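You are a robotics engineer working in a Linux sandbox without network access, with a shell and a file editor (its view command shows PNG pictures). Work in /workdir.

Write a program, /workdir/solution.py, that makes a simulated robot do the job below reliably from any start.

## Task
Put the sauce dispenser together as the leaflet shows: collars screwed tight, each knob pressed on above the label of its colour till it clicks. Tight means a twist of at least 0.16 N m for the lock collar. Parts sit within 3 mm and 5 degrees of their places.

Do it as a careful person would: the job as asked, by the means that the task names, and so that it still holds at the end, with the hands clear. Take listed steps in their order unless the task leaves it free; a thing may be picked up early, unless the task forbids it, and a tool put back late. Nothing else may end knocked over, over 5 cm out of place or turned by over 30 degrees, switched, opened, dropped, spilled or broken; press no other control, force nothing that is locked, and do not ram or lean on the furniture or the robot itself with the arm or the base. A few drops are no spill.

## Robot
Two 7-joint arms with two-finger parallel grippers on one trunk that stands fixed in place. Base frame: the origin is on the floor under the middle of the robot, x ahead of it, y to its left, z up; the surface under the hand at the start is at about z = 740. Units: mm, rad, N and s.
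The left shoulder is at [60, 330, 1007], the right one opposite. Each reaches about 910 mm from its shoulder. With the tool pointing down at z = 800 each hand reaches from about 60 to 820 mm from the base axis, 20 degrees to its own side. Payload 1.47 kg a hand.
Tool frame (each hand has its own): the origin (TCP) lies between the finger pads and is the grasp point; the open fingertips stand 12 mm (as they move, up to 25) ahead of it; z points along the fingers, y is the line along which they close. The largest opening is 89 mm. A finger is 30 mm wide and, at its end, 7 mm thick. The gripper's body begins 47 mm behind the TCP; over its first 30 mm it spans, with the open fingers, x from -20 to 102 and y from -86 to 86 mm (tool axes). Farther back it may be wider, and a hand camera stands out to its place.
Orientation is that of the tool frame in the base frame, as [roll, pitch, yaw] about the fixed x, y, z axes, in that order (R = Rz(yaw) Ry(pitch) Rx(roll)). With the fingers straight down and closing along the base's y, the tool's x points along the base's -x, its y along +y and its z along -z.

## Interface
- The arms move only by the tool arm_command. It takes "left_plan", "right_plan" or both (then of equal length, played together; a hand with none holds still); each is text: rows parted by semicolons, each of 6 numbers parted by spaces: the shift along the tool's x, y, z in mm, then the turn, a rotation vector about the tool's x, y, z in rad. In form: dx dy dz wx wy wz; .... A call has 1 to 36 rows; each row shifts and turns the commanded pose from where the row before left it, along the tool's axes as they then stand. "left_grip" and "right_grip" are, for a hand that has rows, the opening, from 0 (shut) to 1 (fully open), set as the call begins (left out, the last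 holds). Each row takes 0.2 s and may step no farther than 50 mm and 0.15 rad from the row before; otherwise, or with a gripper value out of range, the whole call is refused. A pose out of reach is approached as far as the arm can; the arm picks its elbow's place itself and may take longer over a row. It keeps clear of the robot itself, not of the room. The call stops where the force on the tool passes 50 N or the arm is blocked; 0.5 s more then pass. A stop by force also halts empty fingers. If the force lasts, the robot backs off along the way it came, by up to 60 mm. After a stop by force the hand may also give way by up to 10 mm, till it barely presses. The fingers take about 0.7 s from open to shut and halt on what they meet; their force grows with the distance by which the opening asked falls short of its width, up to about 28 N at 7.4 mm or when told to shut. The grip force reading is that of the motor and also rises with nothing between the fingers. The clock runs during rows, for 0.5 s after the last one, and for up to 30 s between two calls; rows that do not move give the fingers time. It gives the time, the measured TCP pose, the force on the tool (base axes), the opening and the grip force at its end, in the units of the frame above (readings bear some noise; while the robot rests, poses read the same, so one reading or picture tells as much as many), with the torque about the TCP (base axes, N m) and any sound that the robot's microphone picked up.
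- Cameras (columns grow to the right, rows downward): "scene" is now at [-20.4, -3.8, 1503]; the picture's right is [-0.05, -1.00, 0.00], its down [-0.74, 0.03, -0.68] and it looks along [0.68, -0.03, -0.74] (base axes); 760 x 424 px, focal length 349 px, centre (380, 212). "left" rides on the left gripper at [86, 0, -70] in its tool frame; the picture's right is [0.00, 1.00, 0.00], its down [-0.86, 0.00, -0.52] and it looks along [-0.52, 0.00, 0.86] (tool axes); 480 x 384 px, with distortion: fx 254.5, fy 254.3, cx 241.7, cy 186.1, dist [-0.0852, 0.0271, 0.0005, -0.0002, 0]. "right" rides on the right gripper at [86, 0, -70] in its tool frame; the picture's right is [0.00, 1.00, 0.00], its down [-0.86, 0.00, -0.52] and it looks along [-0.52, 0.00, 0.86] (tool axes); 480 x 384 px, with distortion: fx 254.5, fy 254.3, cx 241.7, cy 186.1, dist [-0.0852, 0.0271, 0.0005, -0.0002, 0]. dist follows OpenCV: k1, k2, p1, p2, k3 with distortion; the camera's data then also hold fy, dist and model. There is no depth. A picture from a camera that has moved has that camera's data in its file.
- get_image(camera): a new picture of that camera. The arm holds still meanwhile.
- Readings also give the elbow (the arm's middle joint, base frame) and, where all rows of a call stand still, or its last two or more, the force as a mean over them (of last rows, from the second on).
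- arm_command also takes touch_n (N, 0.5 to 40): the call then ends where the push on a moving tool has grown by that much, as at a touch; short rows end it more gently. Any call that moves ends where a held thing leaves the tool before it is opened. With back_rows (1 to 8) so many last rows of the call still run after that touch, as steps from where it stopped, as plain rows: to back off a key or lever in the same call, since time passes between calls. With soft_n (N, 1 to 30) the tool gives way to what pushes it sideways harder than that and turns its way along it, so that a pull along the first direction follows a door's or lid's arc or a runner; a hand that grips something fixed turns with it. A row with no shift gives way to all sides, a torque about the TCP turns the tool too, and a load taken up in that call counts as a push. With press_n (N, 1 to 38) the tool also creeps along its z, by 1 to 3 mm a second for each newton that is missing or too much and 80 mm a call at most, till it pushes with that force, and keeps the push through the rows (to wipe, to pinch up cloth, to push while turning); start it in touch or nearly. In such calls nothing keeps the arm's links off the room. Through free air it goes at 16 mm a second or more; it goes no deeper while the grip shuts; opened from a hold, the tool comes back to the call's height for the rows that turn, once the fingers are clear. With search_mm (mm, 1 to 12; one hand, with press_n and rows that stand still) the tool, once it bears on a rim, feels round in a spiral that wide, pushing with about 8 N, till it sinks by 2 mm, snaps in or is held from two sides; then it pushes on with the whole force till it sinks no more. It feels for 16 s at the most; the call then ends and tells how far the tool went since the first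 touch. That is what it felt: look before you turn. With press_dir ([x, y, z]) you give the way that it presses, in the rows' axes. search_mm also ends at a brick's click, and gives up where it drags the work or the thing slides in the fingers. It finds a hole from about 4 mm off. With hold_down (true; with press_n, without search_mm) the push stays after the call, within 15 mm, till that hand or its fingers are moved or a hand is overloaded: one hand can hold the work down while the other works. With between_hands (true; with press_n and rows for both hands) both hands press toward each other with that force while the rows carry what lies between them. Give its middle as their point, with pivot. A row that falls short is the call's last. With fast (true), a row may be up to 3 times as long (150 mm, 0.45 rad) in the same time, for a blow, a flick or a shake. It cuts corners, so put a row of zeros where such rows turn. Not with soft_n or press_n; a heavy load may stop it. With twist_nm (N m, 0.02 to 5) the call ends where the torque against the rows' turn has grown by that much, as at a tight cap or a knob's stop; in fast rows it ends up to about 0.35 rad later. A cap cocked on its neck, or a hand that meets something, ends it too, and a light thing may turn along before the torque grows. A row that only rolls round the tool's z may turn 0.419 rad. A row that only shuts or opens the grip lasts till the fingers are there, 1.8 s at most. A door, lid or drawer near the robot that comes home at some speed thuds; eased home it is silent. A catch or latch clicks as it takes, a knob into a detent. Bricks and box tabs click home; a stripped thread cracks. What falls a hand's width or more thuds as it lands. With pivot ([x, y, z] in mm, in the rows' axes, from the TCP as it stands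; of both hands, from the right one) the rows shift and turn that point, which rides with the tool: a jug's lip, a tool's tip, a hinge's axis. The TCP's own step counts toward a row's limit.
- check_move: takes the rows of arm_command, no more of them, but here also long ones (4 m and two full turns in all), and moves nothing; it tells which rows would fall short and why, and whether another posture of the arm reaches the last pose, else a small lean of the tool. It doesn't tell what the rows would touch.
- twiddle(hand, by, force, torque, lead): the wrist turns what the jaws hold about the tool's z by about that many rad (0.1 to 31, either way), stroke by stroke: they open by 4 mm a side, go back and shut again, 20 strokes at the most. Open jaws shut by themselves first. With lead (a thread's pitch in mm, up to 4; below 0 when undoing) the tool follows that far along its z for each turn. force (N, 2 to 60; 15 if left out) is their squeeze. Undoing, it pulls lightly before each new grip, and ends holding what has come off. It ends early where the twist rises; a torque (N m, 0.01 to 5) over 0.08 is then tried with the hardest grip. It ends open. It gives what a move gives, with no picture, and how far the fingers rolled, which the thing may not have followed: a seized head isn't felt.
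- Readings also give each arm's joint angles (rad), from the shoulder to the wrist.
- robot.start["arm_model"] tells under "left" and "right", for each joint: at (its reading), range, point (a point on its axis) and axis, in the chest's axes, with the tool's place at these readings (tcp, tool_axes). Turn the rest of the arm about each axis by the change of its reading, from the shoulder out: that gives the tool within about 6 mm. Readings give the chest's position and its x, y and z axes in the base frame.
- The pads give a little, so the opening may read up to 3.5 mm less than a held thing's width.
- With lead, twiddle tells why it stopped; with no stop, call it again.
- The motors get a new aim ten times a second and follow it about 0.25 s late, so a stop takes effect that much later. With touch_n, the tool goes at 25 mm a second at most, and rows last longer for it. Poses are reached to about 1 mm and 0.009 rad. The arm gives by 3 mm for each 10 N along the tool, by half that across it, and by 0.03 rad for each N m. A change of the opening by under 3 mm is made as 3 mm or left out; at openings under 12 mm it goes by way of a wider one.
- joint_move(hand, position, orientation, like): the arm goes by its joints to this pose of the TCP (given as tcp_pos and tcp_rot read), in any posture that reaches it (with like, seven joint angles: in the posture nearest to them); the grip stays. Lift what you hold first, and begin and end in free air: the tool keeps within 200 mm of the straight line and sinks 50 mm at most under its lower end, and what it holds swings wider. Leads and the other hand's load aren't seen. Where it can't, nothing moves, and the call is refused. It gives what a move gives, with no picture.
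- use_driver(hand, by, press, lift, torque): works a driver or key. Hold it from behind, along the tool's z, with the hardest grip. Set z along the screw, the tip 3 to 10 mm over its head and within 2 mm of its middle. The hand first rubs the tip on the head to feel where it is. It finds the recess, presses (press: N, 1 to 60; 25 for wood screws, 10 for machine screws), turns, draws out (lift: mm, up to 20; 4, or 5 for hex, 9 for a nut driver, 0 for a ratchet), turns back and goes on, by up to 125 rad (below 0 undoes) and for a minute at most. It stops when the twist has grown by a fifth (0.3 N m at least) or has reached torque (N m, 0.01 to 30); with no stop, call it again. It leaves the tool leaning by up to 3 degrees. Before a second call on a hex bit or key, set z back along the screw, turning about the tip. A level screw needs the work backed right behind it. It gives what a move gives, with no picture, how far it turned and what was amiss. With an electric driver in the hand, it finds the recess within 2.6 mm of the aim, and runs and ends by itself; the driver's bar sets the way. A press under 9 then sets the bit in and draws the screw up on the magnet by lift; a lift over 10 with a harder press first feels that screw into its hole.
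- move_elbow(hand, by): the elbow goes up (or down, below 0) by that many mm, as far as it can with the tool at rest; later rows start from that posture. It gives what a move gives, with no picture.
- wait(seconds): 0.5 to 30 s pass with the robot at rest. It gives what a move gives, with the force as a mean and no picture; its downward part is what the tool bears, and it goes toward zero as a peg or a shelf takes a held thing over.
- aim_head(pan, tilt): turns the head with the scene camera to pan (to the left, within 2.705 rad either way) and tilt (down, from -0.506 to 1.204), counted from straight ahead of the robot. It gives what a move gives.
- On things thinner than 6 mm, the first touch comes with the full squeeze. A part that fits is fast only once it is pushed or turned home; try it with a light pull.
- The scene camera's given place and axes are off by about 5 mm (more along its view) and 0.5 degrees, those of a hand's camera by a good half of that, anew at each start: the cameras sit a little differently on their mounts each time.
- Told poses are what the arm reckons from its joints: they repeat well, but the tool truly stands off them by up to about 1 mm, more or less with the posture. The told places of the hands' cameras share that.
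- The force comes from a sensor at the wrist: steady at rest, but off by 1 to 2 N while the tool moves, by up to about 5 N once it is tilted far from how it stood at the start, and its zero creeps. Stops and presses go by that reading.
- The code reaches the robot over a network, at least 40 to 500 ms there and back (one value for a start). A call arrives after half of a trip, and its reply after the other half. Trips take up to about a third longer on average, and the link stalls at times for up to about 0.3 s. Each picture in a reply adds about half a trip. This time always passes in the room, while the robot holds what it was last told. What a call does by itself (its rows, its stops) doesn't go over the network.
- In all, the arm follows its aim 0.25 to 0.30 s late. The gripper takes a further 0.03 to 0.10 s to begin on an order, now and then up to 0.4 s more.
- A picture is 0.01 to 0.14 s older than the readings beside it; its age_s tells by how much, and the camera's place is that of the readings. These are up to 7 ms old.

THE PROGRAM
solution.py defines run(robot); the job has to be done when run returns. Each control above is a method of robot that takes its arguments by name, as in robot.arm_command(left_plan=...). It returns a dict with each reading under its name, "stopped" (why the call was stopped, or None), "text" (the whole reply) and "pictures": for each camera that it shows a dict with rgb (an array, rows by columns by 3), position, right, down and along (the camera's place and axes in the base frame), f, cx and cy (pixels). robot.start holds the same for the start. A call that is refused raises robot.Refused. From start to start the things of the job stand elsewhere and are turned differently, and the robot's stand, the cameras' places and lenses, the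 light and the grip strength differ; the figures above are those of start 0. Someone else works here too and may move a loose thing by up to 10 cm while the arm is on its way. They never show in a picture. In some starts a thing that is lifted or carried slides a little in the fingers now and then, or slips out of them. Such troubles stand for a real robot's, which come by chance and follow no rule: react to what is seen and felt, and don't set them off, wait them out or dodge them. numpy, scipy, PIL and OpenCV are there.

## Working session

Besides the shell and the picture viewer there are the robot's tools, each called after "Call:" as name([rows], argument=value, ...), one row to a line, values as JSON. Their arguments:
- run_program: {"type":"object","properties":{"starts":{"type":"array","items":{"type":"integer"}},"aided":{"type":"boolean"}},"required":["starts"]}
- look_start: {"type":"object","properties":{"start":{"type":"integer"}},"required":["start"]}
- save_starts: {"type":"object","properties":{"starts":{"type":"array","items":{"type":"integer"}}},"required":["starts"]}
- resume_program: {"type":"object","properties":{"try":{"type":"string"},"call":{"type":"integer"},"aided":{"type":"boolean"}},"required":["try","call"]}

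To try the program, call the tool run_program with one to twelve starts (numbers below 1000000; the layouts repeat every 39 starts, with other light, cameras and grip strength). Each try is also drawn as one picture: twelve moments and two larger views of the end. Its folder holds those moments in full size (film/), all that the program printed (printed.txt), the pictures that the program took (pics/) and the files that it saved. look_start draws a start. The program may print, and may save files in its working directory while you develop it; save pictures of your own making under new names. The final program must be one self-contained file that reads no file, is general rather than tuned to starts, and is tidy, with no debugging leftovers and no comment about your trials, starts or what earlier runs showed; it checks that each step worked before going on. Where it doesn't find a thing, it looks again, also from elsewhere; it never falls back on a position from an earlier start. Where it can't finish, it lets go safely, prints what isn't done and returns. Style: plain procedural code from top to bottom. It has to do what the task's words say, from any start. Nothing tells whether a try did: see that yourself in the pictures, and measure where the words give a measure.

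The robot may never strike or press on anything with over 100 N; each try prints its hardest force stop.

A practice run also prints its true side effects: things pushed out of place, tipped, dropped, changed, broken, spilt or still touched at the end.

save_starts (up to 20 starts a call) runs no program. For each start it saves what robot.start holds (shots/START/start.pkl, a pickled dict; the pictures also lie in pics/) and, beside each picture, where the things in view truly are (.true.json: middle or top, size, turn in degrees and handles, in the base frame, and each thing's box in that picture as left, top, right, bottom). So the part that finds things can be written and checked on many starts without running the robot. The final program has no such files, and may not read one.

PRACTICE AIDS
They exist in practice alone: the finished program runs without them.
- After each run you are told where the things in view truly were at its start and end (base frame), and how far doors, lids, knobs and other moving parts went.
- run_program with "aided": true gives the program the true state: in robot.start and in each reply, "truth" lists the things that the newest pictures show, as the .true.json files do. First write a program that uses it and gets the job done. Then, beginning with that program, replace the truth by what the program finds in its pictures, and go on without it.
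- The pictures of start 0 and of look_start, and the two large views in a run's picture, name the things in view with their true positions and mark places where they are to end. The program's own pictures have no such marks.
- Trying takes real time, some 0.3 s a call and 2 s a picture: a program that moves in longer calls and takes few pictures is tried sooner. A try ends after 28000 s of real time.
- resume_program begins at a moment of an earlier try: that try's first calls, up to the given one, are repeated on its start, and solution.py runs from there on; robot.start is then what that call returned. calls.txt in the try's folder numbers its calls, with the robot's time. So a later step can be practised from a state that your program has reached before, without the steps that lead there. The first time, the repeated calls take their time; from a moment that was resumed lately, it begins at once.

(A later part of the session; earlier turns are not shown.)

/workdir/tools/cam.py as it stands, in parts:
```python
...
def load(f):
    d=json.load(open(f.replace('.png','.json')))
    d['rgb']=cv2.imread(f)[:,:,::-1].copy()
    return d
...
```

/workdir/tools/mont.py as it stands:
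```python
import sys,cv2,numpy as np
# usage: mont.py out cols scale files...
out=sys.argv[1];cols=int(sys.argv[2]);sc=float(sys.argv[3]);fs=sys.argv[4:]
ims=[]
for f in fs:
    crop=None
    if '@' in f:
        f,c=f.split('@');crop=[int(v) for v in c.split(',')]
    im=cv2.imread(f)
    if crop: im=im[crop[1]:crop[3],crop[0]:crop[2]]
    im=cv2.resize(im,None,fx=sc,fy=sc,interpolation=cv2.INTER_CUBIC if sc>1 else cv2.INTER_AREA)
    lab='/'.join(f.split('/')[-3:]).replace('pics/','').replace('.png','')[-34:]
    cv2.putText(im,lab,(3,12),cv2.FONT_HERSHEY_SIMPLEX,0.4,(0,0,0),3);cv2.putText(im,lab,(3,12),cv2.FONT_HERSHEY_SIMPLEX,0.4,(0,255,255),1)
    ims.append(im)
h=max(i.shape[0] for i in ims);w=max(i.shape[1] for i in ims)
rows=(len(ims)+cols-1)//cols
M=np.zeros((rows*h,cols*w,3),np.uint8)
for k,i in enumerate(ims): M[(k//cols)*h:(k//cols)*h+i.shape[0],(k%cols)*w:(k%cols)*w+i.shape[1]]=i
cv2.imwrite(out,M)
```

```bash
cd /workdir; python3 - <<'E'
import json,re,numpy as np
from scipy.spatial.transform import Rotation as Rot
np.set_printoptions(precision=2,suppress=True,linewidth=200)
L=[l for l in open('runs/005_start2/printed.txt') if l.startswith('right [')][-12:]
for l,n in zip(L,(31,36,41,45,50,55,60,64,69,73,78,83)):
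    v=[np.array(eval(x)) for x in re.findall(r'\[[^\]]*\]',l)]
    p=json.load(open(f'runs/005_start2/pics/{n:03d}_right.json'))
    R=Rot.from_euler('xyz',v[1]).as_matrix();t=R.T@(p['position']-v[0])
    print(n,t,'base',p['position']-v[0]-R@[86,0,-70])
E
```

```text
31 [ 87.37   0.57 -70.9 ] base [0.58 1.57 0.45]
36 [ 87.23  -0.52 -70.68] base [0.55 1.21 0.67]
41 [ 87.01  -0.81 -70.66] base [0.52 0.82 1.08]
45 [ 87.07  -1.33 -70.01] base [0.91 1.33 0.56]
50 [ 85.24  -0.84 -70.23] base [0.6  0.88 0.44]
55 [ 85.75  -0.11 -70.17] base [0.09 0.2  0.24]
60 [ 85.87  -1.03 -70.76] base [0.55 0.94 0.68]
64 [ 87.15  -1.05 -70.07] base [0.95 1.05 0.66]
69 [ 88.23  -0.31 -70.65] base [0.65 2.16 0.64]
73 [ 87.03   0.92 -70.53] base [0.21 1.37 0.53]
78 [ 85.63   1.28 -70.16] base [0.31 1.28 0.25]
83 [ 85.69   1.29 -70.5 ] base [0.3  1.29 0.5 ]
```

```bash
cd /workdir; mkdir -p src; cat > tools/survey0.py <<'E'
import numpy as np, cv2, pickle, time
from scipy.spatial.transform import Rotation as Rot
S={}
SIDE={'left':1,'right':-1}
def note(r):
    S['r']=r;return r
def tool(p,psi,th=0.0,roll=0.0):
    T=np.eye(4);T[:3,:3]=Rot.from_euler('ZYX',[psi,-th,roll]).as_matrix()@np.diag([1.,-1,-1]);T[:3,3]=p;return T
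def pose(h):
    r=S['r'];T=np.eye(4);T[:3,:3]=Rot.from_euler('xyz',r[h+'_tcp_rot']).as_matrix();T[:3,3]=r[h+'_tcp_pos'];return T
def coords(h,T):
    psi,th,roll=Rot.from_matrix(T[:3,:3]@np.diag([1.,-1,-1])).as_euler('ZYX')
    return np.r_[T[:3,3],psi,-th,roll]
def rows(h,A,B,n):
    a,b=coords(h,A),coords(h,B);out=[];P=A
    for k in range(1,n+1):
        c=a+(b-a)*k/n;Q=tool(c[:3],*c[3:]);D=np.linalg.inv(P)@Q;P=Q
        out.append(np.r_[D[:3,3],Rot.from_matrix(D[:3,:3]).as_rotvec()])
    return out
def txt(rows): return '; '.join(' '.join(f'{v:.4f}' for v in r) for r in rows)
def both(robot,G,**kw):
    n=1
    for h in G:
        d=coords(h,G[h])-coords(h,pose(h));n=max(n,int(np.ceil(max(np.linalg.norm(d[:3])/48,np.linalg.norm(d[3:])/0.145))))
    return note(robot.arm_command(**{h+'_plan':txt(rows(h,pose(h),G[h],n)) for h in G},**kw))
def camera_at(c,psi,th):
    T=tool([0,0,0],psi,th);T[:3,3]=c-T[:3,:3]@[86,0,-70];return T
def run(robot):
    note(robot.start);D=[];t0=time.time()
    def snap(h):
        r=robot.get_image(camera=h);D.append(dict(hand=h,pic=r['pictures'][h],tool=pose(h),width=S['r'][h+'_width'],truth=r.get('truth')))
    for h,s in SIDE.items():
        D.append(dict(hand=h,pic=robot.start['pictures'][h],tool=pose(h),width=S['r'][h+'_width'],truth=robot.start.get('truth')))
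    for h,s in SIDE.items():
        T=camera_at([500,400*s,1070],0,0.45)
        note(robot.joint_move(hand=h,position=T[:3,3].tolist(),orientation=Rot.from_matrix(T[:3,:3]).as_euler('xyz').tolist(),like=[0.3,-0.6,-0.4,2.3,-0.3,0.8,0.0]))
    for c,psi,th in (([500,400],0,.45),([740,400],0,.45),([640,430],1.4,.15),([760,150],0,.4),([620,85],-1.4,.1),([500,150],0,.45)):
        r=both(robot,{h:camera_at([c[0],c[1]*s,1070],psi*s,th) for h,s in SIDE.items()})
        print(r['t'],r['stopped'],r['left_tcp_pos'],r['right_tcp_pos'],r['left_joint angles'],r['right_joint angles'])
        for h in SIDE: snap(h)
    r=both(robot,{h:camera_at([520,280*s,1070],0,.45) for h,s in SIDE.items()},left_grip=0.45,right_grip=0.2)
    for h in SIDE: snap(h)
    pickle.dump(D,open('survey.pkl','wb'));print(time.time()-t0)
E
cp tools/survey0.py solution.py
```

```text
(no output)
```

Call:
run_program(starts=[0,6,23,19], aided=true)

```text
start 0: the program ran to its end; ended at 28 s after 23 calls; force stops 0; side effects: none; picture: runs/012_start0/film.png
truly, at the start (base frame, mm): sauce dispenser middle [669.0, -13.0, 784.0], turned 175.0 degrees; spout lid middle [761.0, 268.0, 777.0], turned -90.0 degrees; pump barrel middle [810.0, 155.0, 799.0], turned -90.0 degrees; valve ball middle [572.0, 223.0, 748.0], turned -10.0 degrees; pump spring middle [623.0, 100.0, 760.0], turned -37.0 degrees; pump plunger middle [575.0, 103.0, 787.0], turned 162.0 degrees; spout lid middle [761.0, -328.0, 777.0], turned -90.0 degrees; pump barrel middle [810.0, -215.0, 799.0], turned -90.0 degrees; valve ball middle [595.0, -274.0, 752.0], turned -73.0 degrees; pump spring middle [626.0, -201.0, 764.0], turned 153.0 degrees; pump plunger middle [735.0, -215.0, 791.0], turned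 -90.0 degrees; lock collar middle [660.0, 240.0, 752.0], turned -90.0 degrees; red pump knob middle [566.0, 379.0, 751.0], turned -132.0 degrees; lock collar middle [660.0, -300.0, 752.0], turned -90.0 degrees; yellow pump knob middle [601.0, -349.0, 755.0], turned 151.0 degrees; second pump tray middle [720.0, -285.0, 753.0], turned -90.0 degrees
truly, at the end (base frame, mm): sauce dispenser middle [669.0, -13.0, 784.0], turned 175.0 degrees; spout lid middle [761.0, 268.0, 777.0], turned -90.0 degrees; pump barrel middle [810.0, 155.0, 799.0], turned -90.0 degrees; valve ball middle [572.0, 223.0, 748.0], turned -10.0 degrees; pump spring middle [623.0, 100.0, 760.0], turned -37.0 degrees; pump plunger middle [575.0, 103.0, 787.0], turned 162.0 degrees; spout lid middle [761.0, -328.0, 777.0], turned -90.0 degrees; pump barrel middle [810.0, -215.0, 799.0], turned -90.0 degrees; valve ball middle [595.0, -274.0, 752.0], turned -73.0 degrees; pump spring middle [626.0, -201.0, 764.0], turned 153.0 degrees; pump plunger middle [735.0, -215.0, 791.0], turned -90.0 degrees; lock collar middle [660.0, 240.0, 752.0], turned -90.0 degrees; red pump knob middle [566.0, 379.0, 751.0], turned -132.0 degrees; lock collar middle [660.0, -300.0, 752.0], turned -90.0 degrees; yellow pump knob middle [601.0, -349.0, 755.0], turned 151.0 degrees; second pump tray middle [720.0, -285.0, 753.0], turned -90.0 degrees
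8.7 None [453.0, 400.1, 969.4] [452.4, -400.1, 969.9] [0.37, -0.62, -0.583, 2.674, -0.447, 0.592, 0.129] [0.367, -0.625, -0.581, 2.677, -0.449, 0.59, 0.129]
11.7 None [692.3, 398.8, 971.0] [692.9, -399.2, 969.4] [0.564, 0.363, -0.757, 1.836, 0.513, 0.632, -0.464] [0.576, 0.377, -0.778, 1.824, 0.529, 0.651, -0.475]
15.6 None [628.0, 357.4, 987.6] [628.3, -356.0, 986.1] [0.911, 0.586, -1.185, 1.593, 0.417, 1.271, 1.093] [0.909, 0.586, -1.18, 1.593, 0.417, 1.269, 1.096]
18.8 None [708.0, 149.4, 971.4] [708.7, -150.4, 972.5] [0.922, 0.552, -0.777, 1.588, 0.372, 0.775, 0.077] [0.92, 0.548, -0.777, 1.592, 0.372, 0.768, 0.073]
21.9 None [605.9, 162.6, 991.7] [605.9, -161.6, 992.1] [0.696, 0.328, -0.515, 1.606, 0.271, 1.218, -1.285] [0.682, 0.33, -0.499, 1.599, 0.271, 1.225, -1.281]
25.2 None [453.2, 150.4, 970.0] [453.3, -149.0, 969.3] [0.599, -0.372, -0.101, 2.541, -0.436, 0.613, 0.81] [0.63, -0.368, -0.127, 2.536, -0.457, 0.62, 0.836]
51.57837104797363

start 6: the program ran to its end; ended at 34 s after 23 calls; force stops 0; side effects: none; picture: runs/012_start6/film.png
truly, at the start (base frame, mm): sauce dispenser middle [672.0, 9.0, 784.0], turned -10.0 degrees; spout lid middle [711.0, 318.0, 777.0], turned -90.0 degrees; pump barrel middle [760.0, 205.0, 799.0], turned -90.0 degrees; valve ball middle [544.0, 292.0, 752.0], turned -37.0 degrees; pump spring middle [595.0, 220.0, 764.0], turned -72.0 degrees; pump plunger middle [692.0, 149.0, 787.0], turned 19.0 degrees; spout lid middle [711.0, -278.0, 777.0], turned -90.0 degrees; pump barrel middle [760.0, -165.0, 799.0], turned -90.0 degrees; valve ball middle [517.0, -239.0, 748.0], turned -143.0 degrees; pump spring middle [594.0, -161.0, 764.0], turned 73.0 degrees; pump plunger middle [692.0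, -110.0, 787.0], turned 101.0 degrees; lock collar middle [487.0, 247.0, 748.0], turned 19.0 degrees; red pump knob middle [465.0, 318.0, 751.0], turned 176.0 degrees; lock collar middle [610.0, -250.0, 752.0], turned -90.0 degrees; yellow pump knob middle [511.0, -322.0, 751.0], turned -9.0 degrees; second pump tray middle [670.0, -235.0, 753.0], turned -90.0 degrees
truly, at the end (base frame, mm): sauce dispenser middle [672.0, 9.0, 784.0], turned -10.0 degrees; spout lid middle [711.0, 318.0, 777.0], turned -90.0 degrees; pump barrel middle [760.0, 205.0, 799.0], turned -90.0 degrees; valve ball middle [544.0, 292.0, 752.0], turned -37.0 degrees; pump spring middle [595.0, 220.0, 764.0], turned -72.0 degrees; pump plunger middle [692.0, 149.0, 787.0], turned 19.0 degrees; spout lid middle [711.0, -278.0, 777.0], turned -90.0 degrees; pump barrel middle [760.0, -165.0, 799.0], turned -90.0 degrees; valve ball middle [517.0, -239.0, 748.0], turned -143.0 degrees; pump spring middle [594.0, -161.0, 764.0], turned 73.0 degrees; pump plunger middle [692.0, -110.0, 787.0], turned 101.0 degrees; lock collar middle [487.0, 247.0, 748.0], turned 19.0 degrees; red pump knob middle [465.0, 318.0, 751.0], turned 176.0 degrees; lock collar middle [610.0, -250.0, 752.0], turned -90.0 degrees; yellow pump knob middle [511.0, -322.0, 751.0], turned -9.0 degrees; first pump tray middle [670.0, 275.0, 753.0], turned -90.0 degrees
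9.0 None [453.2, 400.2, 969.4] [452.9, -399.5, 970.1] [0.375, -0.623, -0.592, 2.676, -0.445, 0.588, 0.126] [0.37, -0.621, -0.583, 2.672, -0.436, 0.595, 0.11]
12.8 None [692.4, 399.4, 969.0] [692.6, -400.8, 969.5] [0.555, 0.367, -0.75, 1.833, 0.503, 0.635, -0.454] [0.553, 0.365, -0.749, 1.836, 0.51, 0.63, -0.459]
17.5 None [627.6, 356.3, 987.9] [627.7, -356.3, 988.4] [0.916, 0.581, -1.187, 1.599, 0.415, 1.267, 1.086] [0.918, 0.588, -1.196, 1.595, 0.426, 1.272, 1.086]
21.4 None [708.9, 150.3, 971.9] [707.4, -150.9, 971.3] [0.918, 0.553, -0.777, 1.585, 0.374, 0.777, 0.08] [0.934, 0.555, -0.794, 1.593, 0.387, 0.775, 0.066]
25.2 None [605.9, 162.4, 991.2] [606.8, -162.6, 992.6] [0.689, 0.332, -0.508, 1.6, 0.265, 1.223, -1.283] [0.667, 0.325, -0.48, 1.604, 0.262, 1.216, -1.279]
29.9 None [453.7, 150.3, 970.7] [453.1, -149.3, 969.7] [0.634, -0.372, -0.136, 2.538, -0.45, 0.62, 0.819] [0.628, -0.37, -0.129, 2.538, -0.454, 0.618, 0.829]
57.12676763534546

start 23: the program ran to its end; ended at 25 s after 23 calls; force stops 0; side effects: none; picture: runs/012_start23/film.png
truly, at the start (base frame, mm): sauce dispenser middle [536.0, 80.0, 784.0], turned -170.0 degrees; spout lid middle [661.0, 368.0, 777.0], turned -90.0 degrees; pump barrel middle [710.0, 255.0, 799.0], turned -90.0 degrees; valve ball middle [529.0, 341.0, 752.0], turned 38.0 degrees; pump spring middle [715.0, 201.0, 760.0], turned -124.0 degrees; pump plunger middle [635.0, 255.0, 791.0], turned -90.0 degrees; spout lid middle [661.0, -228.0, 777.0], turned -90.0 degrees; pump barrel middle [710.0, -115.0, 799.0], turned -90.0 degrees; valve ball middle [543.0, -282.0, 752.0], turned 0.0 degrees; pump spring middle [565.0, -110.0, 764.0], turned -90.0 degrees; pump plunger middle [635.0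, -115.0, 791.0], turned -90.0 degrees; lock collar middle [401.0, 314.0, 748.0], turned -115.0 degrees; red pump knob middle [515.0, 401.0, 755.0], turned -155.0 degrees; lock collar middle [452.0, -158.0, 748.0], turned 44.0 degrees; yellow pump knob middle [452.0, -240.0, 751.0], turned -18.0 degrees; first pump tray middle [620.0, 325.0, 753.0], turned -90.0 degrees
truly, at the end (base frame, mm): sauce dispenser middle [536.0, 80.0, 784.0], turned -170.0 degrees; spout lid middle [661.0, 368.0, 777.0], turned -90.0 degrees; pump barrel middle [710.0, 255.0, 799.0], turned -90.0 degrees; valve ball middle [529.0, 341.0, 752.0], turned 38.0 degrees; pump spring middle [715.0, 201.0, 760.0], turned -124.0 degrees; pump plunger middle [635.0, 255.0, 791.0], turned -90.0 degrees; spout lid middle [661.0, -228.0, 777.0], turned -90.0 degrees; pump barrel middle [710.0, -115.0, 799.0], turned -90.0 degrees; valve ball middle [543.0, -282.0, 752.0], turned 0.0 degrees; pump spring middle [565.0, -110.0, 764.0], turned -90.0 degrees; pump plunger middle [635.0, -115.0, 791.0], turned -90.0 degrees; lock collar middle [401.0, 314.0, 748.0], turned -115.0 degrees; red pump knob middle [515.0, 401.0, 755.0], turned -155.0 degrees; lock collar middle [452.0, -158.0, 748.0], turned 44.0 degrees; yellow pump knob middle [452.0, -240.0, 751.0], turned -18.0 degrees; cane basket middle [545.0, -428.0, 760.0], turned -90.0 degrees
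8.1 None [453.0, 400.9, 969.5] [453.6, -400.5, 970.3] [0.379, -0.625, -0.595, 2.674, -0.457, 0.592, 0.122] [0.372, -0.62, -0.59, 2.67, -0.433, 0.59, 0.112]
10.4 None [693.2, 399.6, 968.8] [693.4, -400.1, 968.3] [0.555, 0.374, -0.756, 1.824, 0.511, 0.646, -0.457] [0.55, 0.37, -0.747, 1.829, 0.508, 0.635, -0.457]
13.6 None [626.9, 357.0, 988.1] [626.8, -356.3, 987.8] [0.922, 0.574, -1.187, 1.607, 0.41, 1.258, 1.096] [0.92, 0.583, -1.187, 1.599, 0.41, 1.269, 1.094]
16.6 None [707.6, 150.3, 972.0] [709.4, -150.5, 972.8] [0.915, 0.545, -0.77, 1.593, 0.37, 0.773, 0.077] [0.915, 0.55, -0.771, 1.585, 0.374, 0.775, 0.079]
19.6 None [606.5, 162.4, 991.1] [606.0, -162.8, 991.7] [0.686, 0.335, -0.504, 1.595, 0.267, 1.227, -1.285] [0.698, 0.326, -0.517, 1.607, 0.271, 1.216, -1.286]
22.5 None [453.5, 150.2, 969.8] [452.7, -149.6, 969.1] [0.627, -0.374, -0.131, 2.543, -0.463, 0.611, 0.833] [0.595, -0.374, -0.098, 2.548, -0.443, 0.604, 0.824]
47.77169990539551

start 19: the program ran to its end; ended at 27 s after 23 calls; force stops 0; side effects: none; picture: runs/012_start19/film.png
truly, at the start (base frame, mm): sauce dispenser middle [614.0, -29.0, 784.0], turned 99.0 degrees; spout lid middle [661.0, 268.0, 777.0], turned -90.0 degrees; pump barrel middle [710.0, 155.0, 799.0], turned -90.0 degrees; valve ball middle [407.0, 298.0, 748.0], turned 77.0 degrees; pump spring middle [508.0, 134.0, 764.0], turned -176.0 degrees; pump plunger middle [571.0, 144.0, 791.0], turned -98.0 degrees; spout lid middle [661.0, -328.0, 777.0], turned -90.0 degrees; pump barrel middle [710.0, -215.0, 799.0], turned -90.0 degrees; valve ball middle [550.0, -255.0, 752.0], turned -23.0 degrees; pump spring middle [591.0, -194.0, 764.0], turned -111.0 degrees; pump plunger middle [635.0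, -215.0, 791.0], turned -90.0 degrees; lock collar middle [472.0, 383.0, 748.0], turned -48.0 degrees; red pump knob middle [527.0, 255.0, 755.0], turned 37.0 degrees; lock collar middle [560.0, -300.0, 752.0], turned -90.0 degrees; yellow pump knob middle [505.0, -317.0, 755.0], turned 13.0 degrees; second pump tray middle [620.0, -285.0, 753.0], turned -90.0 degrees
truly, at the end (base frame, mm): sauce dispenser middle [614.0, -29.0, 784.0], turned 99.0 degrees; spout lid middle [661.0, 268.0, 777.0], turned -90.0 degrees; pump barrel middle [710.0, 155.0, 799.0], turned -90.0 degrees; valve ball middle [407.0, 298.0, 748.0], turned 77.0 degrees; pump spring middle [508.0, 134.0, 764.0], turned -176.0 degrees; pump plunger middle [571.0, 144.0, 791.0], turned -98.0 degrees; spout lid middle [661.0, -328.0, 777.0], turned -90.0 degrees; pump barrel middle [710.0, -215.0, 799.0], turned -90.0 degrees; valve ball middle [550.0, -255.0, 752.0], turned -23.0 degrees; pump spring middle [591.0, -194.0, 764.0], turned -111.0 degrees; pump plunger middle [635.0, -215.0, 791.0], turned -90.0 degrees; lock collar middle [472.0, 383.0, 748.0], turned -48.0 degrees; red pump knob middle [527.0, 255.0, 755.0], turned 37.0 degrees; lock collar middle [560.0, -300.0, 752.0], turned -90.0 degrees; yellow pump knob middle [505.0, -317.0, 755.0], turned 13.0 degrees; second pump tray middle [620.0, -285.0, 753.0], turned -90.0 degrees
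8.2 None [452.7, 400.2, 969.4] [453.0, -400.0, 969.7] [0.365, -0.62, -0.579, 2.676, -0.44, 0.588, 0.119] [0.365, -0.62, -0.578, 2.676, -0.442, 0.588, 0.119]
11.0 None [693.4, 399.3, 970.2] [692.4, -400.0, 968.8] [0.546, 0.368, -0.744, 1.826, 0.503, 0.641, -0.454] [0.581, 0.377, -0.784, 1.831, 0.529, 0.642, -0.471]
14.7 None [627.7, 356.8, 987.6] [628.0, -356.7, 987.3] [0.908, 0.576, -1.175, 1.599, 0.41, 1.265, 1.096] [0.904, 0.583, -1.175, 1.592, 0.414, 1.272, 1.089]
18.3 None [707.5, 150.7, 971.1] [709.0, -150.5, 973.5] [0.915, 0.543, -0.768, 1.597, 0.372, 0.768, 0.073] [0.939, 0.559, -0.805, 1.59, 0.4, 0.773, 0.07]
22.0 None [606.7, 161.3, 991.7] [606.2, -162.2, 991.1] [0.677, 0.333, -0.489, 1.592, 0.258, 1.229, -1.269] [0.674, 0.332, -0.489, 1.595, 0.26, 1.227, -1.278]
24.9 None [452.7, 150.3, 969.5] [453.3, -151.6, 970.1] [0.625, -0.375, -0.127, 2.543, -0.447, 0.613, 0.817] [0.627, -0.379, -0.134, 2.548, -0.457, 0.606, 0.817]
50.952391624450684
```

```bash
cd /workdir; ls runs | tail -4; d=$(ls -d runs/*start6 | tail -1); ls $d;  python3 tools/mont.py /tmp/m.png 4 0.85 $(ls $d/pics/*[tt].png | tail -n 14|head -12)
```

```text
012_start0
012_start19
012_start23
012_start6
calls.txt
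film
film.png
pics
printed.txt
solution.py
survey.pkl
```

View /tmp/m.png

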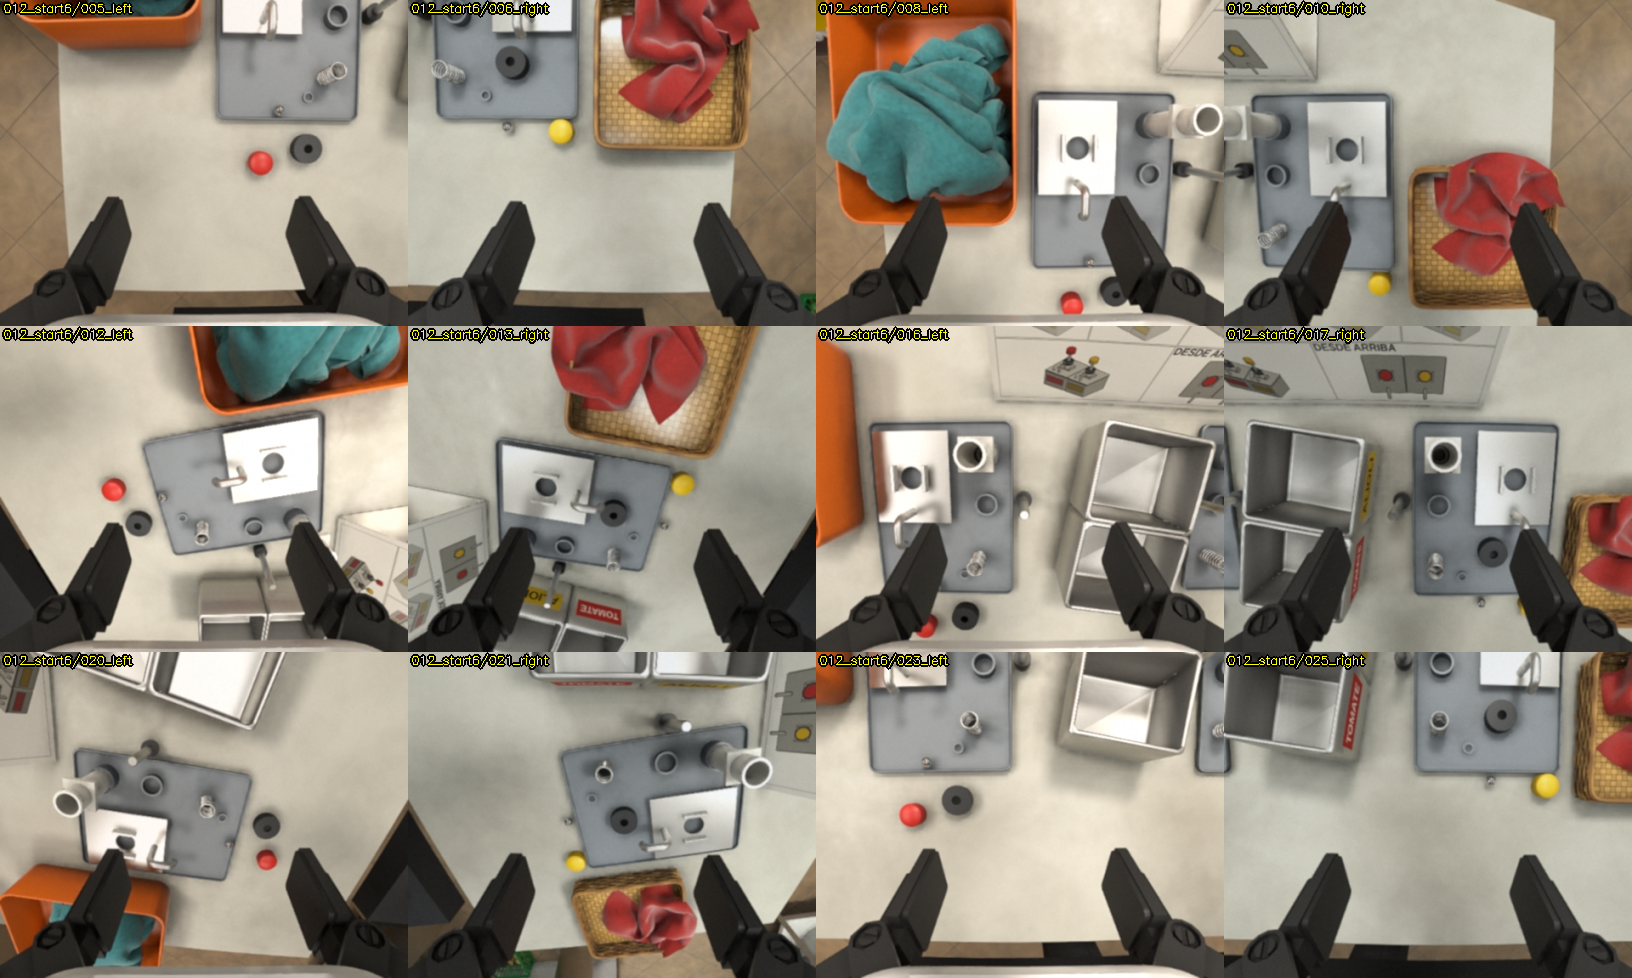

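```bash
cd /workdir; sed -i 's/for c,psi,th in ((\[500,400\],0,.45),(\[740,400\],0,.45),(\[640,430\],1.4,.15),(\[760,150\],0,.4),(\[620,85\],-1.4,.1),(\[500,150\],0,.45)):/for c,psi,th in (([540,390],0,.45),([740,390],0,.45),([640,400],1.4,.15),([760,130],0,.4),([620,85],-1.4,.1),([570,130],0,.45)):/; s/camera_at(\[500,400\*s,1070\]/camera_at([540,390*s,1070]/; /print(r\[.t.\],r\[.stopped/d; s/;print(time.time()-t0)//' tools/survey0.py; cp tools/survey0.py solution.py; grep -n "540" solution.py | wc -l
```

```text
2
```

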